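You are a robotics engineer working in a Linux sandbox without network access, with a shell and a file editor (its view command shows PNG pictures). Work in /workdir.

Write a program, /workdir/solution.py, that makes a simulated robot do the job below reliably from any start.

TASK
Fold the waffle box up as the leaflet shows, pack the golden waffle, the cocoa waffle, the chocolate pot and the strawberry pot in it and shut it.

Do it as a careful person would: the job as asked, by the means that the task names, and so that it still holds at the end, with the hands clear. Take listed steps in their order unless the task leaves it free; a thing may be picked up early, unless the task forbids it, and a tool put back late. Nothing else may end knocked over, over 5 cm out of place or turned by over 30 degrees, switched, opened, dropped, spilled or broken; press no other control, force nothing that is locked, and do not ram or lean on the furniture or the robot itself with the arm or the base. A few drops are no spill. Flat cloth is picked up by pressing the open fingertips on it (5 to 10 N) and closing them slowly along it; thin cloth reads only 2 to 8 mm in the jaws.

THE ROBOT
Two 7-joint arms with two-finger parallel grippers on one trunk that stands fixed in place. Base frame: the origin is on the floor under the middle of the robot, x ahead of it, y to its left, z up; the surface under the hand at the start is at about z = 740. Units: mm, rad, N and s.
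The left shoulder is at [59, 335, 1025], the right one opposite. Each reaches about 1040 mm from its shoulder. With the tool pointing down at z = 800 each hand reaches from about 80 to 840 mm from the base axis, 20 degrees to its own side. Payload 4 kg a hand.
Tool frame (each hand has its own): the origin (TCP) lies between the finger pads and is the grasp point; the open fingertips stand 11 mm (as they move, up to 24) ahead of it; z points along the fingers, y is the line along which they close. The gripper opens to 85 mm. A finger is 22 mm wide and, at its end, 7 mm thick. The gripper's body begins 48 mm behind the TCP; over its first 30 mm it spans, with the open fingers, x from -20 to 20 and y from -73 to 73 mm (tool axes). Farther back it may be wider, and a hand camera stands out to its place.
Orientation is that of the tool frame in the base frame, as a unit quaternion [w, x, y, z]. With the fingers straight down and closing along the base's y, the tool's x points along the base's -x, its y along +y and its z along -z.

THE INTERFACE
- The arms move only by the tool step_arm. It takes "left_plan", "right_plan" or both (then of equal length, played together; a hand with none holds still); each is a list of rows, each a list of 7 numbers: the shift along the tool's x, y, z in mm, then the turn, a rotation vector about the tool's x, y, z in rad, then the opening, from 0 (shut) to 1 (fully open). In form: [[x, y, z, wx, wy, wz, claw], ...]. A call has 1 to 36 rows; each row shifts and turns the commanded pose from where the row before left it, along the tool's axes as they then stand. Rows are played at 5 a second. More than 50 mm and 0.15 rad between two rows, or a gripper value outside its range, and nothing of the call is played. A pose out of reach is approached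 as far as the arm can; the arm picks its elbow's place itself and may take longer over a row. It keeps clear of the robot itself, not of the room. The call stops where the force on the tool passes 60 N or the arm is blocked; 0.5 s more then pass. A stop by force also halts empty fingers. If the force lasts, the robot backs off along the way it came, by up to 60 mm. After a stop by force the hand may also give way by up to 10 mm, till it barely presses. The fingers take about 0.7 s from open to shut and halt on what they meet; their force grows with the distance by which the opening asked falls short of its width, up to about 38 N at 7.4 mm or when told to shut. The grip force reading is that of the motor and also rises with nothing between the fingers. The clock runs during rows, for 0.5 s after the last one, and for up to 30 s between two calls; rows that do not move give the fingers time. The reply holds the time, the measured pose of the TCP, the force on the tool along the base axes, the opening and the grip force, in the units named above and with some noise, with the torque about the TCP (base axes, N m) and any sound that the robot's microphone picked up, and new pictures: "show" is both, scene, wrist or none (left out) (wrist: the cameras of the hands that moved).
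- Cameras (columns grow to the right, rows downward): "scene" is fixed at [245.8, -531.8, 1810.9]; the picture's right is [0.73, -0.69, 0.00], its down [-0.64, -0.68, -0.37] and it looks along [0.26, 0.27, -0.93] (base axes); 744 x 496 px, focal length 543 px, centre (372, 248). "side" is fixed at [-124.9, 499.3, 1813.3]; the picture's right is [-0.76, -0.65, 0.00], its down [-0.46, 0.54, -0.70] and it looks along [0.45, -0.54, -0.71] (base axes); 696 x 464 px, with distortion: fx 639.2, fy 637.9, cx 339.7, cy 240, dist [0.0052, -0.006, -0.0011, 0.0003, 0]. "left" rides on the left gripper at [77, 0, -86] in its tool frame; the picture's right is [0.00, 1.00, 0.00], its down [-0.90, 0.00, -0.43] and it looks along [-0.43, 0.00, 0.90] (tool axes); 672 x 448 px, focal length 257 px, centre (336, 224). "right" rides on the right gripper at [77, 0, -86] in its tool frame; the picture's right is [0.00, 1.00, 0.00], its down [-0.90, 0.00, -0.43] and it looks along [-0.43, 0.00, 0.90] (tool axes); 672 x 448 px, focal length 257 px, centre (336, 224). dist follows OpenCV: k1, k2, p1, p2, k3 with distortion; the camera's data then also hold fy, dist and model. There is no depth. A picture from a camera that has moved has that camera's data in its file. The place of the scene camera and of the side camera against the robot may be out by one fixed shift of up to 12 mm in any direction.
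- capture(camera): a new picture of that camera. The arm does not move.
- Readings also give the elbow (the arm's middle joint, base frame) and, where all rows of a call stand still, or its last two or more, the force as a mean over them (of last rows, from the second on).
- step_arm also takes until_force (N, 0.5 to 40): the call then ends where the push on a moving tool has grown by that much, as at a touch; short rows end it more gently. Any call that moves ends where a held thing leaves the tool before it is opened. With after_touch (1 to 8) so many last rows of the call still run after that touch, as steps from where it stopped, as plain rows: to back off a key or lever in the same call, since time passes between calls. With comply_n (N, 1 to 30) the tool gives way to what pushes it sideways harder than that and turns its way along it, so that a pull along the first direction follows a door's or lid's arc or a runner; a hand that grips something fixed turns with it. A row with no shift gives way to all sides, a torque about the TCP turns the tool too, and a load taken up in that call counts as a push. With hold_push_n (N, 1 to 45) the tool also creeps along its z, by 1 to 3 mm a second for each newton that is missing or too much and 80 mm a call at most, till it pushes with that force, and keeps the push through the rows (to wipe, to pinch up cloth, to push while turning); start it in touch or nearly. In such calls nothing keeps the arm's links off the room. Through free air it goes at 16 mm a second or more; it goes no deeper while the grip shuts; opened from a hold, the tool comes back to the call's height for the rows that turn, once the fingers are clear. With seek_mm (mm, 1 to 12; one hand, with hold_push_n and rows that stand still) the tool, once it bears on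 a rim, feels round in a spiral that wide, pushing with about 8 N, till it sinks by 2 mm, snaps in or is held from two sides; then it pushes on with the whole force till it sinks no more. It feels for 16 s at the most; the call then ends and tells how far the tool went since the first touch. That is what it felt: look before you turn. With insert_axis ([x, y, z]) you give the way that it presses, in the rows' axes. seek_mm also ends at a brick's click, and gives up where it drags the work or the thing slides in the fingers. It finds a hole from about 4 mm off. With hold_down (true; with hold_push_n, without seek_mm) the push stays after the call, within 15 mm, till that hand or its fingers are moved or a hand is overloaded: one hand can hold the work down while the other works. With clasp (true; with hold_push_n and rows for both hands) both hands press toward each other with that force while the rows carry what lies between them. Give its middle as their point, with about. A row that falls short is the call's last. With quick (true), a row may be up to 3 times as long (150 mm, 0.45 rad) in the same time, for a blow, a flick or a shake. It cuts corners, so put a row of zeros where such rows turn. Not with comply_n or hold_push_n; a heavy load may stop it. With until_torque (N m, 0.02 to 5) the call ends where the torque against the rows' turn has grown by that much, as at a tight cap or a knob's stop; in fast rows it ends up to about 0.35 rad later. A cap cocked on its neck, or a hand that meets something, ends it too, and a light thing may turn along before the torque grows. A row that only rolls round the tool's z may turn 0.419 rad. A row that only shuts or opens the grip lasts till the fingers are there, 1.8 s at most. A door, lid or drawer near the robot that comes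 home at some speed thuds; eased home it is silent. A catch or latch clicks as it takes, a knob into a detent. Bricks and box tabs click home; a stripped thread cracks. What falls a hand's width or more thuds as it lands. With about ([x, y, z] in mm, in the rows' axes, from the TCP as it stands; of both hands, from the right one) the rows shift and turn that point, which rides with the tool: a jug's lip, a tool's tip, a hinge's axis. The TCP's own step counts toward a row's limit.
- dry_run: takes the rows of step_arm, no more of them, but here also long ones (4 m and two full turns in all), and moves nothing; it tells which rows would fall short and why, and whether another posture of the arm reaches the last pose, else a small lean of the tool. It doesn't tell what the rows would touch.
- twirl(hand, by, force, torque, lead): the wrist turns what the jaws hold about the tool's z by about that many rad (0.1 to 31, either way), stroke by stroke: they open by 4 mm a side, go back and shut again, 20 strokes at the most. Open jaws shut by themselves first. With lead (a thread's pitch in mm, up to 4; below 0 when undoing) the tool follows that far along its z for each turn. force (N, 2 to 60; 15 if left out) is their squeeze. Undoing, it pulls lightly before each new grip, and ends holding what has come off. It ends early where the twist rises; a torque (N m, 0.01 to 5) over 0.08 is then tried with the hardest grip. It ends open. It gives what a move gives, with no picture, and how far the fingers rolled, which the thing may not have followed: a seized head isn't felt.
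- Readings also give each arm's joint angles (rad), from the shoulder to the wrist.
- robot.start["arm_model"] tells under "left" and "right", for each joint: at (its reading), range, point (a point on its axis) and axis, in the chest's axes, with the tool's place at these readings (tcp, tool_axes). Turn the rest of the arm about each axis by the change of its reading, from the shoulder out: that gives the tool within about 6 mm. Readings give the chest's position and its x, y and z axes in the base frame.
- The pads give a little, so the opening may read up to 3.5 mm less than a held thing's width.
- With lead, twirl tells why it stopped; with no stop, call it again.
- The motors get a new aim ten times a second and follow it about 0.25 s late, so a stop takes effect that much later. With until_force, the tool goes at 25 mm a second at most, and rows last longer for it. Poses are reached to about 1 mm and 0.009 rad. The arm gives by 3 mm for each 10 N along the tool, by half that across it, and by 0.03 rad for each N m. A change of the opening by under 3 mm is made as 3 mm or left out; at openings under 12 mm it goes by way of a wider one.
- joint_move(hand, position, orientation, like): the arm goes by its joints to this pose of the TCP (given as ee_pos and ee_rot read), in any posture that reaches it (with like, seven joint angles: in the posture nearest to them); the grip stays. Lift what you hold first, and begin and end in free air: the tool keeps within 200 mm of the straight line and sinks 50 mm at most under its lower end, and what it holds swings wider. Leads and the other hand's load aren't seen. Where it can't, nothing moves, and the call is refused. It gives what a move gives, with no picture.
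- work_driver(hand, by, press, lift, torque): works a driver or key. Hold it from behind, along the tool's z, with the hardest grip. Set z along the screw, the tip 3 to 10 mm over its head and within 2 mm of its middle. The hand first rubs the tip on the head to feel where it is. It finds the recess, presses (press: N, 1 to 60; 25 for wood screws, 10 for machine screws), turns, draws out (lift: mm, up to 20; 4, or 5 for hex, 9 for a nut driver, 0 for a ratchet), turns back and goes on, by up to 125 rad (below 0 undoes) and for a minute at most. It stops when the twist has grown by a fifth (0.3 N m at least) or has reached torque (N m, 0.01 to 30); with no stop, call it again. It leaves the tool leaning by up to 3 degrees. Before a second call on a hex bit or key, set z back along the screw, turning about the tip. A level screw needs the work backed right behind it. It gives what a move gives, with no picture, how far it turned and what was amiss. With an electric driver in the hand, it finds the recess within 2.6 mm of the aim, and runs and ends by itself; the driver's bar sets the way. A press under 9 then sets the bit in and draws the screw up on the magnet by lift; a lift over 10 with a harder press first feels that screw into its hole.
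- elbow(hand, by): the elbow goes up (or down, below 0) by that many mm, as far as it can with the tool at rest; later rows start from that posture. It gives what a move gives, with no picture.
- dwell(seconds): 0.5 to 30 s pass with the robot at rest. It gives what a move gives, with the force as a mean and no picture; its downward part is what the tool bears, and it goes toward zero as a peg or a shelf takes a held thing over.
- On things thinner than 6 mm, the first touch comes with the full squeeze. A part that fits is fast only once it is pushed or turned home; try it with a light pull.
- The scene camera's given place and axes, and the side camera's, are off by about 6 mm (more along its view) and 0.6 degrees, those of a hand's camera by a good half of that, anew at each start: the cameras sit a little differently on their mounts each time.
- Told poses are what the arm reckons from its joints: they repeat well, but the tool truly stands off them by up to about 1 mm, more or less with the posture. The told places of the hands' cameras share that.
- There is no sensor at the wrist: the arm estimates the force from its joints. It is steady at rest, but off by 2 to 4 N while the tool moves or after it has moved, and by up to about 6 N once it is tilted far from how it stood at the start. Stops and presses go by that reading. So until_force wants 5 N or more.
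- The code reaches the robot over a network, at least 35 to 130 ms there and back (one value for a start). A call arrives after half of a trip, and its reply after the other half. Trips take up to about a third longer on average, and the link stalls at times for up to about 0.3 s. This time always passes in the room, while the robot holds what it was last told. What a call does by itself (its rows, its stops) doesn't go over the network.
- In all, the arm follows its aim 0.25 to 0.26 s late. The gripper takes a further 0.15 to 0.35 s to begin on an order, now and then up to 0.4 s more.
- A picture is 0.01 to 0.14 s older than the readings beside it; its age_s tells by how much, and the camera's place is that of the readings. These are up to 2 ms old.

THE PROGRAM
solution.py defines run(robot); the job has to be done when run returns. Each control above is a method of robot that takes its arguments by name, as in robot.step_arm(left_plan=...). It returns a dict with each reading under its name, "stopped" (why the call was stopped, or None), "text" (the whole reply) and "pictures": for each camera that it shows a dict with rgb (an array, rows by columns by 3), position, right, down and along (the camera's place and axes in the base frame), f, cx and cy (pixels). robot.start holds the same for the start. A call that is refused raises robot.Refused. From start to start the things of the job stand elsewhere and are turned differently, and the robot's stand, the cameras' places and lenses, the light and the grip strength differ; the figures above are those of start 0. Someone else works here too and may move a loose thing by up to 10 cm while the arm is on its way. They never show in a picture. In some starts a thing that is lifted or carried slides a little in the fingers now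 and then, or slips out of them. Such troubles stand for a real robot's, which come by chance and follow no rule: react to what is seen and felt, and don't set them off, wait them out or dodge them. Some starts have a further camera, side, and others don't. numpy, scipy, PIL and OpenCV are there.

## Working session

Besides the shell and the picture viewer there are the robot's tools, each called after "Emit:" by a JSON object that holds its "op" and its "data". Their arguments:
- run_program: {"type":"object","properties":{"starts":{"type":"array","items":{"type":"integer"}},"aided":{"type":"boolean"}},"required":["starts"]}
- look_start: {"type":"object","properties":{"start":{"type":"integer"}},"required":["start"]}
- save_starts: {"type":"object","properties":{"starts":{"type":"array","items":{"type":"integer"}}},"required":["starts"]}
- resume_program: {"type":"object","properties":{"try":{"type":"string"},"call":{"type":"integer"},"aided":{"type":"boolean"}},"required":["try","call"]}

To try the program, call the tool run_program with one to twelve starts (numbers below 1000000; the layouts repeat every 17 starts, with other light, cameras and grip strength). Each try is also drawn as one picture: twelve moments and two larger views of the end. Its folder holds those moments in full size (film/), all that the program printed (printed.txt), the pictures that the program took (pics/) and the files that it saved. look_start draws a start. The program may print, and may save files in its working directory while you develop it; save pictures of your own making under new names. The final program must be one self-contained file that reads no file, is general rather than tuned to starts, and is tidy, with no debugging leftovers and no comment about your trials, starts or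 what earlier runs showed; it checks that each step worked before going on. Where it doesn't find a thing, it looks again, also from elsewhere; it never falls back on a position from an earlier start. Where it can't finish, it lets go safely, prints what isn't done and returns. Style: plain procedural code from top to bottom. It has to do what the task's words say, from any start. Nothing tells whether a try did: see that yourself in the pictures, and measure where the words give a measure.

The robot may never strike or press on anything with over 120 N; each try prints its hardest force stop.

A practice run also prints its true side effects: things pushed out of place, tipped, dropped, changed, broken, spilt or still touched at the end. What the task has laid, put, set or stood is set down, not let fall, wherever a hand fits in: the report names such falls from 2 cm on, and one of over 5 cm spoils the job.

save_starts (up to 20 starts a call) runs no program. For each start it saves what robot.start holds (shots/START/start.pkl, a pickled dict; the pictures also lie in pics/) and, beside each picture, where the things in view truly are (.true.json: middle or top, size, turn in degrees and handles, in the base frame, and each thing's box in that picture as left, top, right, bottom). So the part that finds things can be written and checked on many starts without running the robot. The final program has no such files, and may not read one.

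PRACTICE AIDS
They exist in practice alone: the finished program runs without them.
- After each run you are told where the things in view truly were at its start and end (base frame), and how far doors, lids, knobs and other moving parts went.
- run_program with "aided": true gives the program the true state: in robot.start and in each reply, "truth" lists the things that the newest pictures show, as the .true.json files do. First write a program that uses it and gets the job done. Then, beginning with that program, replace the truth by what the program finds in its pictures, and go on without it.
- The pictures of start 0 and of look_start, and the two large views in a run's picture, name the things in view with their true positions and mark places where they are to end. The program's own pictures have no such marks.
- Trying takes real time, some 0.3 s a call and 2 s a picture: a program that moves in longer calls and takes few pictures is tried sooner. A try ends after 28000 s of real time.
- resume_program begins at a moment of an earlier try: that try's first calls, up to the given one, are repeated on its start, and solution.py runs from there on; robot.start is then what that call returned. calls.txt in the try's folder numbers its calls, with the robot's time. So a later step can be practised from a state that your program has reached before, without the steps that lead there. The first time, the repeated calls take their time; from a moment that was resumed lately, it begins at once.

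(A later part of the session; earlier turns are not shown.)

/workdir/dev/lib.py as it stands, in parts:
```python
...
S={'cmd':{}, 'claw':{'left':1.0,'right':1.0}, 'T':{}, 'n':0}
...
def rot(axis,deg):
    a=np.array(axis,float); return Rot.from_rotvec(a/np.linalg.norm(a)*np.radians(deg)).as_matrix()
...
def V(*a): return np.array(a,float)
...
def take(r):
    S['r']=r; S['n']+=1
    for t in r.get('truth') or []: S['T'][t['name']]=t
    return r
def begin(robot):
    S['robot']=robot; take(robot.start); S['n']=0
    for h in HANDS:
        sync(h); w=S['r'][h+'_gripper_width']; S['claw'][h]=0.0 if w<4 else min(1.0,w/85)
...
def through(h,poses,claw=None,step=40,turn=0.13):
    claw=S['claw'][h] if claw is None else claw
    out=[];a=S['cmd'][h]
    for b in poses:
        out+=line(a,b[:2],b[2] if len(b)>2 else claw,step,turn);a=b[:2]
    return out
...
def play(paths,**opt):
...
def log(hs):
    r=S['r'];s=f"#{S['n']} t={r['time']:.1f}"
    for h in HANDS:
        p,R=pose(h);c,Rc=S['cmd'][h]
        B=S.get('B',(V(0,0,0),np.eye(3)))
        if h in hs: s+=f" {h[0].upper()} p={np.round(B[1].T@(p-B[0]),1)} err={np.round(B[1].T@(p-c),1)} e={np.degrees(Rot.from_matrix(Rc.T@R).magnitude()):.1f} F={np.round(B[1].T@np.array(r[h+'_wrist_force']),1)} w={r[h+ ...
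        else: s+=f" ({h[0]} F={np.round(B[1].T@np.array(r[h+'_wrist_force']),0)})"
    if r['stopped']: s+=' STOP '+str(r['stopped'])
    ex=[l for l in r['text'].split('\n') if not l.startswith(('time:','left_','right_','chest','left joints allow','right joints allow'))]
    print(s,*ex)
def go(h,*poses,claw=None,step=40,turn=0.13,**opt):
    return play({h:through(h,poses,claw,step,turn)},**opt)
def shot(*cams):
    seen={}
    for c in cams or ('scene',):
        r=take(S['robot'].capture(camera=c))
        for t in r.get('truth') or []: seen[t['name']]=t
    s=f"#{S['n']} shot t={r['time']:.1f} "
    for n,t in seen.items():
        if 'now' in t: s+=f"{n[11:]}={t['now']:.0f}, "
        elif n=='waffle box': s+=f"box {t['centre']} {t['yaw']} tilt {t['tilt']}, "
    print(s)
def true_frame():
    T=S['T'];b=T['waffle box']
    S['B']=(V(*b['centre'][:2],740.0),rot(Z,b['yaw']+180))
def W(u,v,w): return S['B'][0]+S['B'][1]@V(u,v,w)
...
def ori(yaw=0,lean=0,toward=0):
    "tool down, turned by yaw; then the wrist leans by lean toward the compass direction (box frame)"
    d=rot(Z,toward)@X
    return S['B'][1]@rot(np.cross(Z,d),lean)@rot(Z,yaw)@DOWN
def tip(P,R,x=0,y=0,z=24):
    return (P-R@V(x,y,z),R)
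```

Emit:
{"op": "run_program", "data": {"starts": [12], "aided": true}}

```text
start 12: the program crashed; ended at 26 s after 21 calls; force stops 0; side effects: waffle box is still touched; picture: runs/003_start12/film.png
truly, at the start (base frame, mm): waffle box middle [427.0, -95.0, 741.0], turned 173.0 degrees; golden waffle middle [527.0, 274.0, 754.0], turned -84.0 degrees; waffle box inside top [427.0, -96.0, 742.0], turned 173.0 degrees; cocoa waffle middle [439.0, 272.0, 754.0], turned -93.0 degrees; chocolate pot middle [353.0, 312.0, 755.0], turned -89.0 degrees; strawberry pot middle [355.0, 228.0, 755.0], turned -89.0 degrees; waffle box right front ear middle [328.0, 38.0, 741.0], turned to -0.0 degrees (shut 90.0, open 0.0); waffle box front wall middle [442.0, 23.0, 741.0], turned to -0.0 degrees (shut 90.0, open 0.0); waffle box wall top middle [446.0, 53.0, 741.0], turned to -0.0 degrees (shut 90.0, open 0.0); waffle box inner wall middle [450.0, 81.0, 741.0], turned to -0.0 degrees (shut 90.0, open 0.0); waffle box right side middle [312.0, -80.0, 741.0], turned to -0.0 degrees (shut 90.0, open 0.0); order tray middle [442.0, 272.0, 746.0], turned -89.0 degrees; waffle box left front ear middle [557.0, 8.0, 741.0], turned to -0.0 degrees (shut 90.0, open 0.0); waffle box left side middle [542.0, -110.0, 741.0], turned to -0.0 degrees (shut 90.0, open 0.0); waffle box right back ear middle [298.0, -198.0, 741.0], turned to 0.0 degrees (shut 90.0, open 0.0); waffle box back wall middle [412.0, -213.0, 741.0], turned to -0.0 degrees (shut 90.0, open 0.0)
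truly, at the end (base frame, mm): waffle box middle [427.0, -95.0, 741.0], turned 173.0 degrees; golden waffle middle [527.0, 274.0, 754.0], turned -84.0 degrees; waffle box inside top [427.0, -96.0, 742.0], turned 173.0 degrees; cocoa waffle middle [439.0, 272.0, 754.0], turned -93.0 degrees; chocolate pot middle [353.0, 312.0, 755.0], turned -89.0 degrees; strawberry pot middle [355.0, 228.0, 755.0], turned -89.0 degrees; waffle box front wall middle [443.0, 23.0, 741.0], turned to 0.0 degrees (shut 90.0, open 0.0); waffle box right side middle [313.0, -80.0, 741.0], turned to 0.0 degrees (shut 90.0, open 0.0); waffle box wall top middle [446.0, 52.0, 741.0], turned to -0.0 degrees (shut 90.0, open 0.0); waffle box inner wall middle [450.0, 81.0, 741.0], turned to -0.0 degrees (shut 90.0, open 0.0); waffle box right back ear middle [298.0, -198.0, 741.0], turned to 0.0 degrees (shut 90.0, open 0.0); waffle box left front ear middle [557.0, 8.0, 741.0], turned to 0.0 degrees (shut 90.0, open 0.0); waffle box right front ear middle [328.0, 38.0, 741.0], turned to 0.0 degrees (shut 90.0, open 0.0); waffle box left side middle [542.0, -110.0, 741.0], turned to 0.0 degrees (shut 90.0, open 0.0); waffle box back wall middle [412.0, -213.0, 741.0], turned to 0.0 degrees (shut 90.0, open 0.0); waffle box left back ear middle [526.0, -227.0, 741.0], turned to 0.0 degrees (shut 90.0, open 0.0)
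truly, parts that move: waffle box right front ear turns from 90 (shut) to 0 (open) degrees: -0 at the start, -0 to -0 on the way, 0 at the end; waffle box front wall turns from 90 (shut) to 0 (open) degrees: -0 at the start, -0 to -0 on the way, 0 at the end; waffle box wall top turns from 90 (shut) to 0 (open) degrees: -0 at the start, -0 to -0 on the way, -0 at the end; waffle box inner wall turns from 90 (shut) to 0 (open) degrees: -0 at the start, -0 to -0 on the way, -0 at the end; waffle box right side turns from 90 (shut) to 0 (open) degrees: -0 at the start, -0 to -0 on the way, 0 at the end; waffle box left front ear turns from 90 (shut) to 0 (open) degrees: -0 at the start, -0 to -0 on the way, 0 at the end; waffle box left side turns from 90 (shut) to 0 (open) degrees: -0 at the start, -0 to -0 on the way, 0 at the end; waffle box right back ear turns from 90 (shut) to 0 (open) degrees: 0 at the start, 0 to 0 on the way, 0 at the end
commanded pose now lies on the row's line, as far along as the tool got
#4 t=9.2 (l F=[-3. -1.  1.]) R p=[-169.7  -19.9   24.5] err=[0. 0. 0.] e=0.0 F=[0.2 0.4 0.8] w=0.0
#5 t=10.0 (l F=[-3. -1.  1.]) R p=[-169.7  -19.9   24.4] err=[0.  0.  2.9] e=0.1 F=[-0.4 -0.7  8.6] w=0.0
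#6 t=11.1 (l F=[-3. -1.  1.]) R p=[-169.7  -19.9   24.4] err=[0.  0.  2.9] e=0.1 F=[-0.5 -0.8  8.9] w=0.0
#7 t=12.3 (l F=[-3. -2.  1.]) R p=[-169.7  -19.9   24.4] err=[0.  0.  2.9] e=0.1 F=[-0.5 -0.7  8.9] w=0.0
#8 t=13.0 (l F=[-3. -2.  1.]) R p=[-169.9  -19.9   34.5] err=[-0.2  0.1  0. ] e=0.0 F=[-0.3  0.1  0.9] w=0.0
#9 t=15.9 L p=[ 0.7 71.7 24.5] err=[ 0.7 -0.3 11.7] e=0.1 F=[-1.7 -0.5  3.4] w=0.0 (r F=[-0. -0.  1.]) STOP stopped in row 12 (left hand): the force on the tool changed by as much as was asked; the commanded pose now lies on the row's line, as far along as the tool got stopped in row 12 (left hand): the force on the tool changed by as much as was asked; the commanded pose now lies on the row's line, as far along as the tool got
#10 t=16.7 L p=[ 0.8 71.6 24.1] err=[ 0.1 -0.1  3.6] e=0.3 F=[-4.   0.5  9.6] w=0.0 (r F=[-0. -0.  1.])
#11 t=17.9 L p=[ 0.9 71.6 24. ] err=[ 0.2 -0.1  3.5] e=0.3 F=[-3.8  0.5  9.6] w=0.0 (r F=[-0. -0.  1.])
#12 t=19.0 (l F=[-4.  1. 10.]) R p=[-170.2  -19.6   27.5] err=[-0.4  0.3  0. ] e=0.2 F=[-0.7  0.8  0.7] w=0.0
#13 t=20.2 (l F=[-4.  1. 10.]) R p=[-170.4  -19.8   26.6] err=[-0.6  0.1  0.1] e=0.2 F=[-0.7  0.5  1.4] w=0.0
#14 t=21.3 (l F=[-4.  1. 10.]) R p=[-170.4  -19.8   25.4] err=[-0.6  0.1 -0.1] e=0.2 F=[ 0.1 -0.1  1.3] w=0.0
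#15 t=22.5 (l F=[-4.  1. 10.]) R p=[-170.4  -19.7   25.4] err=[-0.6  0.2  0.4] e=0.2 F=[ 0.  -0.1  1.4] w=0.0
#16 t=23.7 (l F=[-4.  0. 10.]) R p=[-170.   -20.5   24.7] err=[-0.2 -0.5  0.2] e=0.2 F=[-0.3  0.4  0.6] w=0.0
#17 t=24.8 (l F=[-4.  1. 10.]) R p=[-170.   -20.5   24.8] err=[-0.2 -0.5  0.8] e=0.2 F=[-0.4  0.7  0.7] w=0.0
#18 t=26.0 (l F=[-3.  0. 10.]) R p=[-169.8  -20.1   24.5] err=[-0.1 -0.2  1. ] e=0.2 F=[-0.7 -0.1  3.3] w=0.0
Traceback (most recent call last):
  File "solution.py", line 102, in run
    shot('scene','right','left')
    ~~~~^^^^^^^^^^^^^^^^^^^^^^^^
  File "solution.py", line 68, in shot
    s=f"#{S['n']} shot t={r['time']:.1f} "
                          ~^^^^^^^^
KeyError: 'time'
```

```bash
cd /workdir; sed -i 's/ shot t={r\[.time.\]:.1f} / shot /; s/def tip(P,R,x=0,y=0,z=24)/def tip(P,R,x=0,y=0,z=24.4)/' dev/lib.py
python3 - <<'EOF'
s=open('/workdir/dev/lib.py').read()
s=s.replace("""        r=take(S['robot'].capture(camera=c))
""","""        r=S['robot'].capture(camera=c); S['n']+=1
        for t in r.get('truth') or []: S['T'][t['name']]=t
""").replace("if r['stopped']: s+=' STOP '+str(r['stopped'])","if r['stopped']: s+=' STOP '+str(r['stopped'])[:90]").replace("'left joints allow',","'stopped in','left joints allow',")
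s+='''
def still(h,n=3,**opt): return play({h:[(*S['cmd'][h],S['claw'][h])]*n},**opt)
'''
open('/workdir/dev/lib.py','w').write(s)
EOF
cat > dev/e1.py <<'EOF'
def run(robot):
    begin(robot); true_frame()
    RL=ori(0,30,90); RR=ori(0)
    play({'left':through('left',[tip(W(20,60,150),RL)],0),'right':through('right',[tip(W(-150,-20,100),RR,-11)],0)})
    play({'left':through('left',[tip(W(20,60,15),RL)],0),'right':through('right',[tip(W(-148,-20,10),RR,-11)],0)})
    play({'left':through('left',[tip(W(20,60,-2),RL)],0,4),'right':through('right',[tip(W(-148,-20,-0.3),RR,-11)],0,4)})
    for u in (-143,-141.5,-140.5,-139.5):
        go('right',tip(W(u,-20,-0.3),RR,-11),step=1.5)
    def arc(a,r=51.2,low=1.2):
        a=np.radians(a); return tip(W(-88.3-r*np.cos(a),-20,1+r*np.sin(a)-low),RR,-11)
    go('right',*[arc(a) for a in (2,4,6,8,10)]); shot('scene','right')
    go('right',*[arc(a) for a in (13,16,20,25,30)]); shot('scene')
    go('right',*[arc(a) for a in (35,40,45,50)]); shot('scene')
    go('right',*[arc(a,42) for a in (55,60,70,80,90)]); shot('scene')
    go('right',tip(W(-150,-20,40),RR,-11),step=10); shot('scene')
    robot.dwell(seconds=10); shot('scene')
EOF
./mk dev/lib.py dev/e1.py
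```

```text
(no output)
```

Emit:
{"op": "run_program", "data": {"starts": [12], "aided": true}}

```text
start 12: the program ran to its end; ended at 29 s after 20 calls; force stops 0; side effects: waffle box is still touched; picture: runs/004_start12/film.png
truly, at the start (base frame, mm): waffle box middle [427.0, -95.0, 741.0], turned 173.0 degrees; golden waffle middle [527.0, 274.0, 754.0], turned -84.0 degrees; waffle box inside top [427.0, -96.0, 742.0], turned 173.0 degrees; cocoa waffle middle [439.0, 272.0, 754.0], turned -93.0 degrees; chocolate pot middle [353.0, 312.0, 755.0], turned -89.0 degrees; strawberry pot middle [355.0, 228.0, 755.0], turned -89.0 degrees; waffle box right front ear middle [328.0, 38.0, 741.0], turned to -0.0 degrees (shut 90.0, open 0.0); waffle box front wall middle [442.0, 23.0, 741.0], turned to -0.0 degrees (shut 90.0, open 0.0); waffle box wall top middle [446.0, 53.0, 741.0], turned to -0.0 degrees (shut 90.0, open 0.0); waffle box inner wall middle [450.0, 81.0, 741.0], turned to -0.0 degrees (shut 90.0, open 0.0); waffle box right side middle [312.0, -80.0, 741.0], turned to -0.0 degrees (shut 90.0, open 0.0); order tray middle [442.0, 272.0, 746.0], turned -89.0 degrees; waffle box left front ear middle [557.0, 8.0, 741.0], turned to -0.0 degrees (shut 90.0, open 0.0); waffle box left side middle [542.0, -110.0, 741.0], turned to -0.0 degrees (shut 90.0, open 0.0); waffle box right back ear middle [298.0, -198.0, 741.0], turned to 0.0 degrees (shut 90.0, open 0.0); waffle box back wall middle [412.0, -213.0, 741.0], turned to -0.0 degrees (shut 90.0, open 0.0)
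truly, at the end (base frame, mm): waffle box middle [430.0, -96.0, 741.0], turned 173.0 degrees; golden waffle middle [527.0, 274.0, 754.0], turned -84.0 degrees; waffle box inside top [429.0, -97.0, 742.0], turned 173.0 degrees; cocoa waffle middle [439.0, 272.0, 754.0], turned -93.0 degrees; chocolate pot middle [353.0, 312.0, 755.0], turned -89.0 degrees; strawberry pot middle [355.0, 228.0, 755.0], turned -89.0 degrees; waffle box front wall middle [444.0, 23.0, 741.0], turned to 0.0 degrees (shut 90.0, open 0.0); waffle box right side middle [315.0, -82.0, 741.0], turned to 0.3 degrees (shut 90.0, open 0.0); waffle box wall top middle [447.0, 52.0, 741.0], turned to -0.0 degrees (shut 90.0, open 0.0); waffle box left front ear middle [558.0, 9.0, 741.0], turned to 0.0 degrees (shut 90.0, open 0.0); waffle box inner wall middle [451.0, 81.0, 741.0], turned to -0.0 degrees (shut 90.0, open 0.0); waffle box left side middle [544.0, -109.0, 741.0], turned to 0.0 degrees (shut 90.0, open 0.0); waffle box right back ear middle [301.0, -200.0, 741.0], turned to 0.0 degrees (shut 90.0, open 0.0); waffle box right front ear middle [329.0, 36.0, 741.0], turned to 0.0 degrees (shut 90.0, open 0.0); waffle box back wall middle [415.0, -214.0, 741.0], turned to 0.0 degrees (shut 90.0, open 0.0); waffle box left back ear middle [530.0, -227.0, 741.0], turned to 0.0 degrees (shut 90.0, open 0.0)
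truly, parts that move: waffle box right front ear turns from 90 (shut) to 0 (open) degrees: -0 at the start, -0 to -0 on the way, 0 at the end; waffle box front wall turns from 90 (shut) to 0 (open) degrees: -0 at the start, -0 to -0 on the way, 0 at the end; waffle box wall top turns from 90 (shut) to 0 (open) degrees: -0 at the start, -0 to -0 on the way, -0 at the end; waffle box inner wall turns from 90 (shut) to 0 (open) degrees: -0 at the start, -0 to -0 on the way, -0 at the end; waffle box right side turns from 90 (shut) to 0 (open) degrees: -0 at the start, -0 to 0.3 on the way, 0.3 at the end; waffle box left front ear turns from 90 (shut) to 0 (open) degrees: -0 at the start, -0 to -0 on the way, 0 at the end; waffle box left side turns from 90 (shut) to 0 (open) degrees: -0 at the start, -0 to -0 on the way, 0 at the end; waffle box right back ear turns from 90 (shut) to 0 (open) degrees: 0 at the start, 0 to 0 on the way, 0 at the end
t=4.5 L p=[20.5 72.4 36.5] err=[0.5 0.2 0.4] e=0.1 F=[-2.8 -2.3  1.8] w=0.0 R p=[-158.8  -20.3   34.1] err=[ 0.2 -0.3 -0.3] e=0.2 F=[1.1 0.3 0.4] w=0.0
#3 t=6.0 L p=[20.2 72.1 23.8] err=[ 0.2 -0.1  4.7] e=0.2 F=[-4.7  0.5  8.8] w=0.0 R p=[-158.8  -19.9   24.9] err=[0.2 0.1 0.8] e=0.3 F=[ 0.  -0.3  0. ] w=0.0
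#4 t=7.4 (l F=[-5.  0.  9.]) R p=[-154.1  -19.8   24.6] err=[-0.1  0.2  0.5] e=0.3 F=[-0.4  0.1 -0.2] w=0.0
#5 t=8.3 (l F=[-4.  0.  9.]) R p=[-153.6  -20.3   24.7] err=[-1.1 -0.3  0.6] e=0.2 F=[-2.7  0.3  0.3] w=0.0
#6 t=9.1 (l F=[-3. -0.  8.]) R p=[-152.7  -20.4   24.6] err=[-1.2 -0.4  0.5] e=0.2 F=[-3.2 -0.3  0.7] w=0.0
#7 t=9.9 (l F=[-2. -1.  7.]) R p=[-151.6  -20.2   24.7] err=[-1.1 -0.2  0.6] e=0.3 F=[-3.7 -0.1  0.9] w=0.0
#8 t=11.4 (l F=[-2. -1.  7.]) R p=[-149.5  -19.9   33.8] err=[0.2 0.1 0.7] e=0.2 F=[0.2 0.6 0.3] w=0.0
#10 shot box [430.0, -96.0, 741.0] 173.0 tilt 0, right side=0, front wall=0, wall top=-0, left front ear=0, inner wall=-0, right back ear=0, left side=0, right front ear=0, back wall=0, left back ear=0, 
#11 t=13.1 (l F=[-2. -1.  7.]) R p=[-143.8  -20.2   50.1] err=[-0.2 -0.2  0.3] e=0.1 F=[-0.7  0.   1.1] w=0.0
#12 shot box [430.0, -96.0, 741.0] 173.0 tilt 0, front wall=0, right side=0, wall top=-0, left front ear=0, inner wall=-0, right back ear=0, left side=0, right front ear=0, back wall=0, left back ear=0, 
#13 t=14.6 (l F=[-2. -1.  7.]) R p=[-132.3  -20.1   63.7] err=[-0.1 -0.1  0.3] e=0.2 F=[ 0.3 -1.1 -0.4] w=0.0
#14 shot box [430.0, -96.0, 741.0] 173.0 tilt 0, front wall=0, right side=0, wall top=-0, left front ear=0, inner wall=-0, right back ear=0, left side=0, right front ear=0, back wall=0, left back ear=0, 
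#15 t=16.2 (l F=[-2. -1.  7.]) R p=[-99.  -19.5  66.4] err=[0.3 0.5 0.2] e=0.2 F=[-0.6  0.   1. ] w=0.0
#16 shot box [430.0, -96.0, 741.0] 173.0 tilt 0, front wall=0, right side=0, wall top=-0, left front ear=0, inner wall=-0, right back ear=0, left side=0, right front ear=0, back wall=0, left back ear=0, 
#17 t=18.2 (l F=[-2. -1.  7.]) R p=[-161.1  -19.8   64.4] err=[-0.1  0.2  0. ] e=0.1 F=[0.9 0.2 1.6] w=0.0
#18 shot box [430.0, -96.0, 741.0] 173.0 tilt 0, front wall=0, right side=0, wall top=-0, left front ear=0, inner wall=-0, left side=0, right back ear=0, right front ear=0, back wall=0, left back ear=0, 
#19 shot box [430.0, -96.0, 741.0] 173.0 tilt 0, front wall=0, right side=0, wall top=-0, left front ear=0, inner wall=-0, left side=0, right back ear=0, right front ear=0, back wall=0, left back ear=0,
```

```bash
cd /workdir; cat $(ls -d runs/* | tail -1)/printed.txt
```

```text
#1 t=3.1 L p=[ 20.5  71.2 171.1] err=[ 0.5 -1.  -0. ] e=0.3 F=[-0.9 -1.2 -0.6] w=0.0 R p=[-160.9  -20.4  125. ] err=[ 0.1 -0.4  0.6] e=0.1 F=[-0.4 -0.1  0.8] w=0.0
#2 t=4.5 L p=[20.5 72.4 36.5] err=[0.5 0.2 0.4] e=0.1 F=[-2.8 -2.3  1.8] w=0.0 R p=[-158.8  -20.3   34.1] err=[ 0.2 -0.3 -0.3] e=0.2 F=[1.1 0.3 0.4] w=0.0
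#3 t=6.0 L p=[20.2 72.1 23.8] err=[ 0.2 -0.1  4.7] e=0.2 F=[-4.7  0.5  8.8] w=0.0 R p=[-158.8  -19.9   24.9] err=[0.2 0.1 0.8] e=0.3 F=[ 0.  -0.3  0. ] w=0.0
#4 t=7.4 (l F=[-5.  0.  9.]) R p=[-154.1  -19.8   24.6] err=[-0.1  0.2  0.5] e=0.3 F=[-0.4  0.1 -0.2] w=0.0
#5 t=8.3 (l F=[-4.  0.  9.]) R p=[-153.6  -20.3   24.7] err=[-1.1 -0.3  0.6] e=0.2 F=[-2.7  0.3  0.3] w=0.0
#6 t=9.1 (l F=[-3. -0.  8.]) R p=[-152.7  -20.4   24.6] err=[-1.2 -0.4  0.5] e=0.2 F=[-3.2 -0.3  0.7] w=0.0
#7 t=9.9 (l F=[-2. -1.  7.]) R p=[-151.6  -20.2   24.7] err=[-1.1 -0.2  0.6] e=0.3 F=[-3.7 -0.1  0.9] w=0.0
#8 t=11.4 (l F=[-2. -1.  7.]) R p=[-149.5  -19.9   33.8] err=[0.2 0.1 0.7] e=0.2 F=[0.2 0.6 0.3] w=0.0
#10 shot box [430.0, -96.0, 741.0] 173.0 tilt 0, right side=0, front wall=0, wall top=-0, left front ear=0, inner wall=-0, right back ear=0, left side=0, right front ear=0, back wall=0, left back ear=0, 
#11 t=13.1 (l F=[-2. -1.  7.]) R p=[-143.8  -20.2   50.1] err=[-0.2 -0.2  0.3] e=0.1 F=[-0.7  0.   1.1] w=0.0
#12 shot box [430.0, -96.0, 741.0] 173.0 tilt 0, front wall=0, right side=0, wall top=-0, left front ear=0, inner wall=-0, right back ear=0, left side=0, right front ear=0, back wall=0, left back ear=0, 
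#13 t=14.6 (l F=[-2. -1.  7.]) R p=[-132.3  -20.1   63.7] err=[-0.1 -0.1  0.3] e=0.2 F=[ 0.3 -1.1 -0.4] w=0.0
#14 shot box [430.0, -96.0, 741.0] 173.0 tilt 0, front wall=0, right side=0, wall top=-0, left front ear=0, inner wall=-0, right back ear=0, left side=0, right front ear=0, back wall=0, left back ear=0, 
#15 t=16.2 (l F=[-2. -1.  7.]) R p=[-99.  -19.5  66.4] err=[0.3 0.5 0.2] e=0.2 F=[-0.6  0.   1. ] w=0.0
#16 shot box [430.0, -96.0, 741.0] 173.0 tilt 0, front wall=0, right side=0, wall top=-0, left front ear=0, inner wall=-0, right back ear=0, left side=0, right front ear=0, back wall=0, left back ear=0, 
#17 t=18.2 (l F=[-2. -1.  7.]) R p=[-161.1  -19.8   64.4] err=[-0.1  0.2  0. ] e=0.1 F=[0.9 0.2 1.6] w=0.0
#18 shot box [430.0, -96.0, 741.0] 173.0 tilt 0, front wall=0, right side=0, wall top=-0, left front ear=0, inner wall=-0, left side=0, right back ear=0, right front ear=0, back wall=0, left back ear=0, 
#19 shot box [430.0, -96.0, 741.0] 173.0 tilt 0, front wall=0, right side=0, wall top=-0, left front ear=0, inner wall=-0, left side=0, right back ear=0, right front ear=0, back wall=0, left back ear=0, 
```

```bash
cd /workdir; cat >> dev/lib.py <<'EOF'
def print(*a):
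    with open('log.txt','a') as f: f.write(' '.join(str(x) for x in a)+'\n')
EOF
cat > lg <<'EOF'
#!/bin/bash
cd /workdir; d=$(ls -d runs/* | tail -1); echo $d; cat $(find $d -name log.txt)
EOF
chmod +x lg
cat > dev/e1.py <<'EOF'
def run(robot):
    begin(robot); true_frame()
    RL=ori(0,20,90); RR=ori(0)
    play({'left':through('left',[tip(W(30,60,150),RL)],0),'right':through('right',[tip(W(-150,-20,100),RR,-11)],0)})
    play({'left':through('left',[tip(W(30,60,10),RL)],0),'right':through('right',[tip(W(-148,-20,30),RR,-11)],0)})
    play({'left':through('left',[tip(W(30,60,-7),RL)],0,4)})
    for RR,off,claw in ((ori(0),(-11,0,24.4),0),(ori(90),(0,-7,24.4),0),(ori(90),(0,20,21.5),0.47),(ori(0,5,180),(-11,0,24.4),0)):
        print('----')
        go('right',tip(W(-150,-20,30),RR,*off),claw=claw)
        go('right',tip(W(-150,-20,5),RR,*off))
        if off[1]>0:
            RR=rot(S['B'][1]@Y,-6)@RR
            go('right',tip(W(-150,-20,5),RR,*off))
        go('right',tip(W(-150,-20,-6),RR,*off),step=1,until_force=5)
        p,R=S['cmd']['right']
        go('right',(p+0.2*Z,R))
        go('right',(p+0.2*Z+S['B'][1]@V(16,0,0),R),step=1,until_force=7)
        p,R=S['cmd']['right']; still('right')
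        def arc(a,r=53):
            a=np.radians(a); return (p+S['B'][1]@V(r*(1-np.cos(a)),0,r*np.sin(a)),R)
        go('right',*[arc(a) for a in (1,2,3)]);
        go('right',*[arc(a) for a in (4,5,6,8,10,12,14)]); shot('scene')
        go('right',tip(W(-170,-20,30),RR,*off))
EOF
./mk dev/lib.py dev/e1.py
```

```text
(no output)
```

Emit:
{"op": "run_program", "data": {"starts": [12], "aided": true}}

```text
start 12: the program ran to its end; ended at 66 s after 44 calls; force stops 0; side effects: waffle box is still touched; picture: runs/005_start12/film.png
truly, at the start (base frame, mm): waffle box middle [427.0, -95.0, 741.0], turned 173.0 degrees; golden waffle middle [527.0, 274.0, 754.0], turned -84.0 degrees; waffle box inside top [427.0, -96.0, 742.0], turned 173.0 degrees; cocoa waffle middle [439.0, 272.0, 754.0], turned -93.0 degrees; chocolate pot middle [353.0, 312.0, 755.0], turned -89.0 degrees; strawberry pot middle [355.0, 228.0, 755.0], turned -89.0 degrees; waffle box right front ear middle [328.0, 38.0, 741.0], turned to -0.0 degrees (shut 90.0, open 0.0); waffle box front wall middle [442.0, 23.0, 741.0], turned to -0.0 degrees (shut 90.0, open 0.0); waffle box wall top middle [446.0, 53.0, 741.0], turned to -0.0 degrees (shut 90.0, open 0.0); waffle box inner wall middle [450.0, 81.0, 741.0], turned to -0.0 degrees (shut 90.0, open 0.0); waffle box right side middle [312.0, -80.0, 741.0], turned to -0.0 degrees (shut 90.0, open 0.0); order tray middle [442.0, 272.0, 746.0], turned -89.0 degrees; waffle box left front ear middle [557.0, 8.0, 741.0], turned to -0.0 degrees (shut 90.0, open 0.0); waffle box left side middle [542.0, -110.0, 741.0], turned to -0.0 degrees (shut 90.0, open 0.0); waffle box right back ear middle [298.0,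 -198.0, 741.0], turned to 0.0 degrees (shut 90.0, open 0.0); waffle box back wall middle [412.0, -213.0, 741.0], turned to -0.0 degrees (shut 90.0, open 0.0)
truly, at the end (base frame, mm): waffle box middle [436.0, -97.0, 741.0], turned 175.0 degrees; golden waffle middle [527.0, 274.0, 754.0], turned -84.0 degrees; waffle box inside top [435.0, -98.0, 742.0], turned 175.0 degrees; cocoa waffle middle [439.0, 272.0, 754.0], turned -93.0 degrees; chocolate pot middle [353.0, 312.0, 755.0], turned -89.0 degrees; strawberry pot middle [355.0, 228.0, 755.0], turned -89.0 degrees; waffle box front wall middle [446.0, 22.0, 741.0], turned to 0.0 degrees (shut 90.0, open 0.0); waffle box wall top middle [449.0, 51.0, 741.0], turned to -0.0 degrees (shut 90.0, open 0.0); waffle box right side middle [320.0, -86.0, 741.0], turned to 0.8 degrees (shut 90.0, open 0.0); waffle box left front ear middle [561.0, 11.0, 741.0], turned to 0.0 degrees (shut 90.0, open 0.0); waffle box inner wall middle [452.0, 80.0, 741.0], turned to -0.0 degrees (shut 90.0, open 0.0); waffle box left side middle [551.0, -108.0, 741.0], turned to 0.0 degrees (shut 90.0, open 0.0); waffle box right back ear middle [310.0, -204.0, 741.0], turned to 0.0 degrees (shut 90.0, open 0.0); waffle box right front ear middle [332.0, 32.0, 741.0], turned to 0.0 degrees (shut 90.0, open 0.0); waffle box back wall middle [425.0, -216.0, 741.0], turned to -0.0 degrees (shut 90.0, open 0.0); waffle box left back ear middle [540.0, -226.0, 741.0], turned to 0.0 degrees (shut 90.0, open 0.0)
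truly, parts that move: waffle box right front ear turns from 90 (shut) to 0 (open) degrees: -0 at the start, -0 to -0 on the way, 0 at the end; waffle box front wall turns from 90 (shut) to 0 (open) degrees: -0 at the start, -0 to -0 on the way, 0 at the end; waffle box wall top turns from 90 (shut) to 0 (open) degrees: -0 at the start, -0 to -0 on the way, -0 at the end; waffle box inner wall turns from 90 (shut) to 0 (open) degrees: -0 at the start, -0 to -0 on the way, -0 at the end; waffle box right side turns from 90 (shut) to 0 (open) degrees: -0 at the start, -0 to 1.2 on the way, 0.8 at the end; waffle box left front ear turns from 90 (shut) to 0 (open) degrees: -0 at the start, -0 to -0 on the way, 0 at the end; waffle box left side turns from 90 (shut) to 0 (open) degrees: -0 at the start, -0 to -0 on the way, 0 at the end; waffle box right back ear turns from 90 (shut) to 0 (open) degrees: 0 at the start, 0 to 0 on the way, 0 at the end
```

```bash
cd /workdir; ./lg | cut -c1-170
```

```text
runs/005_start12
#1 t=3.7 L p=[ 30.3  69.1 173.1] err=[0.3 0.8 0.2] e=0.2 F=[-1.1 -1.7  1.1] w=0.0 R p=[-161.1  -20.2  124.7] err=[-0.1 -0.2  0.3] e=0.2 F=[0.4 0.1 1.6] w=0.0
#2 t=5.8 L p=[30.3 68.2 32.6] err=[ 0.3 -0.1 -0.3] e=0.2 F=[-2.8 -1.3  0.7] w=0.0 R p=[-159.   -19.7   54.8] err=[0.  0.3 0.4] e=0.3 F=[0.5 0.9 0.5] w=0.0
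#3 t=7.4 L p=[30.2 67.6 24.5] err=[ 0.2 -0.8  8.6] e=0.3 F=[-5.6 -0.6 19.3] w=0.0 (r F=[0. 1. 1.])
----
#4 t=8.2 (l F=[-5. -1. 19.]) R p=[-160.8  -19.6   54.9] err=[0.2 0.4 0.5] e=0.3 F=[0.8 2.  0.7] w=0.0
#5 t=8.9 (l F=[-6. -0. 20.]) R p=[-161.5  -19.3   29.2] err=[-0.5  0.7 -0.2] e=0.3 F=[0.  0.6 0.5] w=0.0
#6 t=11.0 (l F=[-1. -1.  6.]) R p=[-161.   -19.8   24.5] err=[0.  0.2 6.1] e=0.3 F=[1.4 0.5 2.2] w=0.0 STOP stopped in row 8 (right hand): the force on the tool changed b
#7 t=11.8 (l F=[-1. -1.  6.]) R p=[-160.9  -19.8   24.5] err=[ 0.1  0.  -0.2] e=0.1 F=[1.1 0.5 2.1] w=0.0
#8 t=15.5 (l F=[ 0. -1.  6.]) R p=[-145.6  -20.5   24.6] err=[-0.6 -0.7 -0.1] e=0.2 F=[-2.  -0.7  1.4] w=0.0
#9 t=16.7 (l F=[ 0. -2.  6.]) R p=[-145.6  -19.9   24.6] err=[-0.6 -0.1 -0.1] e=0.1 F=[-1.3  0.   1.3] w=0.0
#10 t=17.8 (l F=[-0. -1.  7.]) R p=[-145.5  -20.    27.6] err=[-0.6 -0.2  0.1] e=0.1 F=[0.  0.5 0.7] w=0.0
#11 t=19.8 (l F=[-0. -1.  6.]) R p=[-143.5  -20.3   37.1] err=[-0.1 -0.6 -0.4] e=0.1 F=[0.1 0.2 0.5] w=0.0
#12 shot box [435.0, -96.0, 741.0] 175.0 tilt 0, right side=1, front wall=0, wall top=-0, left front ear=0, right back ear=0, inner wall=-0, left side=0, right front ear=
#13 t=20.8 (l F=[-0. -1.  7.]) R p=[-181.3  -20.2   54.3] err=[-0.3 -0.2 -0.1] e=0.5 F=[ 0.4 -0.8  0.3] w=0.0
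----
#14 t=24.0 (l F=[-0. -1.  6.]) R p=[-156.9  -20.2   54.6] err=[ 0.1 -0.2  0.2] e=0.4 F=[-1.3  0.5  1.3] w=0.0
#15 t=24.8 (l F=[-1. -1.  7.]) R p=[-157.1  -20.2   28.7] err=[-0.1 -0.2 -0.7] e=0.4 F=[0.6 1.8 0.7] w=0.0
#16 t=26.6 (l F=[-1. -2.  5.]) R p=[-157.2  -19.9   24.4] err=[-0.2  0.1  6. ] e=0.4 F=[0.6 0.2 0.8] w=0.0 STOP stopped in row 6 (right hand): the force on the tool chang
#17 t=27.3 (l F=[-1. -2.  5.]) R p=[-157.2  -19.9   24.5] err=[ 0.   0.  -0.1] e=0.0 F=[0.6 0.1 0.8] w=0.0
#18 t=31.1 (l F=[-2. -2.  4.]) R p=[-141.6  -20.1   25.2] err=[-0.4 -0.2  0.6] e=0.0 F=[0.  0.8 0.1] w=0.0
#19 t=32.2 (l F=[-2. -2.  4.]) R p=[-141.6  -20.1   25.2] err=[-0.4 -0.2  0.6] e=0.1 F=[-0.4  0.7  0.1] w=0.0
#20 t=33.4 (l F=[-2. -2.  4.]) R p=[-141.4  -19.9   27.6] err=[-0.3  0.   0.2] e=0.2 F=[ 0.4  1.  -0.7] w=0.0
#21 t=35.4 (l F=[-2. -2.  5.]) R p=[-139.7  -20.2   37.1] err=[-0.  -0.3 -0.3] e=0.2 F=[-1.1 -0.5 -0.2] w=0.0
#22 shot box [435.0, -97.0, 741.0] 175.0 tilt 0, right side=1, front wall=0, wall top=-0, left front ear=0, right back ear=0, inner wall=-0, left side=0, right front ear=
#23 t=36.4 (l F=[-1. -2.  4.]) R p=[-177.4  -20.1   54.4] err=[-0.4 -0.1  0. ] e=0.3 F=[ 1.3 -0.1  0. ] w=0.0
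----
#24 t=37.9 (l F=[-2. -2.  4.]) R p=[-129.9  -20.7   51.2] err=[ 0.1 -0.7 -0.3] e=0.3 F=[0.3 0.6 0.5] w=39.9
#25 t=38.6 (l F=[-2. -2.  5.]) R p=[-130.2  -20.1   25.8] err=[-0.2 -0.1 -0.7] e=0.2 F=[1.  0.2 1.8] w=39.9
#26 t=39.5 (l F=[-1. -2.  5.]) R p=[-132.5  -19.7   29. ] err=[-0.1  0.3  0.5] e=0.1 F=[0.8 1.  0.7] w=39.9
#27 t=40.9 (l F=[-1. -2.  4.]) R p=[-132.4  -20.3   25.3] err=[-0.1 -0.3  7.8] e=0.2 F=[0.1 1.2 1.3] w=39.9 STOP stopped in row 4 (right hand): the force on the tool chan
#28 t=41.7 (l F=[-2. -2.  4.]) R p=[-132.3  -20.2   25.3] err=[ 0.1  0.1 -0.2] e=0.2 F=[-0.2  1.4  1.1] w=39.9
#29 t=45.5 (l F=[-1. -2.  4.]) R p=[-116.   -20.5   25.7] err=[ 0.4 -0.2  0.2] e=0.0 F=[-1.3  0.4  1. ] w=39.9
#30 t=46.6 (l F=[-2. -2.  4.]) R p=[-116.   -20.4   25.8] err=[ 0.4 -0.1  0.3] e=0.2 F=[-1.4  0.4  0.8] w=39.9
#31 t=47.8 (l F=[-2. -2.  4.]) R p=[-116.5  -20.5   28.9] err=[-0.1 -0.3  0.6] e=0.2 F=[-0.6  0.8 -1. ] w=39.9
#32 t=49.7 (l F=[-2. -2.  4.]) R p=[-114.4  -20.    38.8] err=[0.4 0.3 0.5] e=0.2 F=[-0.1  1.   0.2] w=39.9
#33 shot box [435.0, -97.0, 741.0] 175.0 tilt 0, right side=1, front wall=0, wall top=-0, left front ear=0, right back ear=0, inner wall=-0, left side=0, right front ear=
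#34 t=50.8 (l F=[-1. -2.  4.]) R p=[-152.4  -19.9   54. ] err=[-0.1  0.1  0.5] e=0.1 F=[ 0.4 -0.3  0.8] w=39.9
----
#35 t=53.9 (l F=[-2. -2.  4.]) R p=[-163.1  -19.5   53.8] err=[-0.1  0.5  0.5] e=0.3 F=[ 0.  -0.3 -0.2] w=0.0
#36 t=54.7 (l F=[-1. -2.  4.]) R p=[-163.1  -20.3   29.1] err=[-0.1 -0.3  0.8] e=0.1 F=[1.1 0.2 0.3] w=0.0
#37 t=56.5 (l F=[-2. -2.  4.]) R p=[-163.   -19.8   25.3] err=[0.1 0.2 8. ] e=0.1 F=[-0.6 -0.1  1.7] w=0.0 STOP stopped in row 6 (right hand): the force on the tool chang
#38 t=57.3 (l F=[-2. -2.  4.]) R p=[-162.9  -19.9   25.3] err=[ 0.1 -0.1 -0.2] e=0.0 F=[-0.5  0.   1.3] w=0.0
#39 t=61.0 (l F=[-2. -2.  4.]) R p=[-147.   -19.9   25.6] err=[ 0.  -0.   0.1] e=0.0 F=[-0.7  0.6  0.5] w=0.0
#40 t=62.2 (l F=[-2. -2.  4.]) R p=[-147.   -20.    25.6] err=[ 0.  -0.1  0.1] e=0.0 F=[-0.8  0.6  0.4] w=0.0
#41 t=63.4 (l F=[-2. -2.  4.]) R p=[-146.7  -19.6   27.9] err=[ 0.2  0.2 -0.4] e=0.2 F=[-0.1  0.1 -0.2] w=0.0
#42 t=65.3 (l F=[-2. -2.  4.]) R p=[-145.1  -19.7   38.4] err=[0.3 0.1 0.1] e=0.2 F=[ 0.  -0.4 -0.3] w=0.0
#43 shot box [436.0, -97.0, 741.0] 175.0 tilt 0, right side=1, front wall=0, wall top=-0, left front ear=0, inner wall=-0, right back ear=0, left side=0, right front ear=
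#44 t=66.4 (l F=[-2. -2.  3.]) R p=[-182.8  -20.4   52.9] err=[ 0.3 -0.4 -0.4] e=0.3 F=[0.5 0.2 1.1] w=0.0
```

```bash
cd /workdir; python3 - <<'EOF'
s=open('/workdir/dev/lib.py').read()
a=s.index("    s=f\"#{S['n']} shot");b=s.index("def true_frame")
s=s[:a]+'''    s=f"#{S['n']} shot "
    for n in sorted(seen):
        t=seen[n]
        if 'now' in t: s+=f"{''.join(w[0] for w in n[11:].split())}={t['now']:.0f} "
        elif n=='waffle box': s+=f"box {t['centre']} {t['yaw']} tilt {t['tilt']} "
    print(s)
'''+s[b:]
s+='''
def press(h,N=25):
    r=still(h,4,hold_push_n=N,hold_down=True); return r
'''
open('/workdir/dev/lib.py','w').write(s)
EOF
cat > dev/e1.py <<'EOF'
def run(robot):
    begin(robot); true_frame()
    RL=ori(0,20,90); RR=ori(0)
    play({'left':through('left',[tip(W(30,20,150),RL)],0),'right':through('right',[tip(W(-160,-20,100),RR,-11)],0)})
    play({'left':through('left',[tip(W(30,20,10),RL)],0),'right':through('right',[tip(W(-160,-20,30),RR,-11)],0)})
    play({'left':through('left',[tip(W(30,20,1),RL)],0,4)})
    press('left',35)
    for RR,off,claw in ((ori(0),(-11,0,24.4),0),(ori(90),(0,-7,24.4),0),(ori(90),(0,20,21.5),0.47)):
        print('----')
        if off[1]>0: RR=rot(S['B'][1]@Y,-4)@RR
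        go('right',tip(W(-150,0,30),RR,*off),claw=claw)
        go('right',tip(W(-150,0,5),RR,*off))
        go('right',tip(W(-150,0,-6),RR,*off),step=1,until_force=5)
        p,R=S['cmd']['right']
        go('right',(p-0.2*Z,R))
        go('right',(p-0.2*Z+S['B'][1]@V(14,0,0),R),step=1,until_force=7)
        p,R=S['cmd']['right']; still('right')
        def arc(a,r=53):
            a=np.radians(a); return (p+S['B'][1]@V(r*(1-np.cos(a))+min(1.5,1+a*10),0,r*np.sin(a)),R)
        go('right',*[arc(a) for a in (0,1,2,3)]);
        go('right',*[arc(a) for a in (4,5,6,8,10,12,14)]); shot('scene')
        go('right',tip(W(-170,0,30),RR,*off))
EOF
./mk dev/lib.py dev/e1.py
```

```text
(no output)
```

Emit:
{"op": "run_program", "data": {"starts": [12], "aided": true}}

```text
start 12: the program ran to its end; ended at 49 s after 34 calls; force stops 0; side effects: waffle box is still touched; picture: runs/006_start12/film.png
truly, at the start (base frame, mm): waffle box middle [427.0, -95.0, 741.0], turned 173.0 degrees; golden waffle middle [527.0, 274.0, 754.0], turned -84.0 degrees; waffle box inside top [427.0, -96.0, 742.0], turned 173.0 degrees; cocoa waffle middle [439.0, 272.0, 754.0], turned -93.0 degrees; chocolate pot middle [353.0, 312.0, 755.0], turned -89.0 degrees; strawberry pot middle [355.0, 228.0, 755.0], turned -89.0 degrees; waffle box right front ear middle [328.0, 38.0, 741.0], turned to -0.0 degrees (shut 90.0, open 0.0); waffle box front wall middle [442.0, 23.0, 741.0], turned to -0.0 degrees (shut 90.0, open 0.0); waffle box wall top middle [446.0, 53.0, 741.0], turned to -0.0 degrees (shut 90.0, open 0.0); waffle box inner wall middle [450.0, 81.0, 741.0], turned to -0.0 degrees (shut 90.0, open 0.0); waffle box right side middle [312.0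, -80.0, 741.0], turned to -0.0 degrees (shut 90.0, open 0.0); order tray middle [442.0, 272.0, 746.0], turned -89.0 degrees; waffle box left front ear middle [557.0, 8.0, 741.0], turned to -0.0 degrees (shut 90.0, open 0.0); waffle box left side middle [542.0, -110.0, 741.0], turned to -0.0 degrees (shut 90.0, open 0.0); waffle box right back ear middle [298.0, -198.0, 741.0], turned to 0.0 degrees (shut 90.0, open 0.0); waffle box back wall middle [412.0, -213.0, 741.0], turned to -0.0 degrees (shut 90.0, open 0.0)
truly, at the end (base frame, mm): waffle box middle [431.0, -101.0, 741.0], turned 173.0 degrees; golden waffle middle [527.0, 274.0, 754.0], turned -84.0 degrees; waffle box inside top [430.0, -102.0, 742.0], turned 173.0 degrees; cocoa waffle middle [439.0, 272.0, 754.0], turned -93.0 degrees; chocolate pot middle [353.0, 312.0, 755.0], turned -89.0 degrees; strawberry pot middle [355.0, 228.0, 755.0], turned -89.0 degrees; waffle box right side middle [316.0, -86.0, 741.0], turned to 0.0 degrees (shut 90.0, open 0.0); waffle box left side middle [545.0, -116.0, 741.0], turned to 0.1 degrees (shut 90.0, open 0.0); waffle box front wall middle [446.0, 17.0, 741.0], turned to 0.0 degrees (shut 90.0, open 0.0); waffle box left front ear middle [560.0, 2.0, 741.0], turned to 0.0 degrees (shut 90.0, open 0.0); waffle box wall top middle [450.0, 46.0, 741.0], turned to -0.0 degrees (shut 90.0, open 0.0); waffle box right front ear middle [332.0, 32.0, 741.0], turned to 0.0 degrees (shut 90.0, open 0.0); waffle box right back ear middle [301.0, -204.0, 741.0], turned to 0.1 degrees (shut 90.0, open 0.0); waffle box back wall middle [415.0, -219.0, 741.0], turned to 0.1 degrees (shut 90.0, open 0.0); waffle box inner wall middle [453.0, 75.0, 741.0], turned to -0.0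 degrees (shut 90.0, open 0.0); waffle box left back ear middle [530.0, -234.0, 741.0], turned to 0.1 degrees (shut 90.0, open 0.0)
truly, parts that move: waffle box right front ear turns from 90 (shut) to 0 (open) degrees: -0 at the start, -0 to -0 on the way, 0 at the end; waffle box front wall turns from 90 (shut) to 0 (open) degrees: -0 at the start, -0 to -0 on the way, 0 at the end; waffle box wall top turns from 90 (shut) to 0 (open) degrees: -0 at the start, -0 to -0 on the way, -0 at the end; waffle box inner wall turns from 90 (shut) to 0 (open) degrees: -0 at the start, -0 to -0 on the way, -0 at the end; waffle box right side turns from 90 (shut) to 0 (open) degrees: -0 at the start, -0 to 12 on the way, 0 at the end; waffle box left front ear turns from 90 (shut) to 0 (open) degrees: -0 at the start, -0 to -0 on the way, 0 at the end; waffle box left side turns from 90 (shut) to 0 (open) degrees: -0 at the start, -0 to 0.1 on the way, 0.1 at the end; waffle box right back ear turns from 90 (shut) to 0 (open) degrees: 0 at the start, 0 to 0.1 on the way, 0.1 at the end
```

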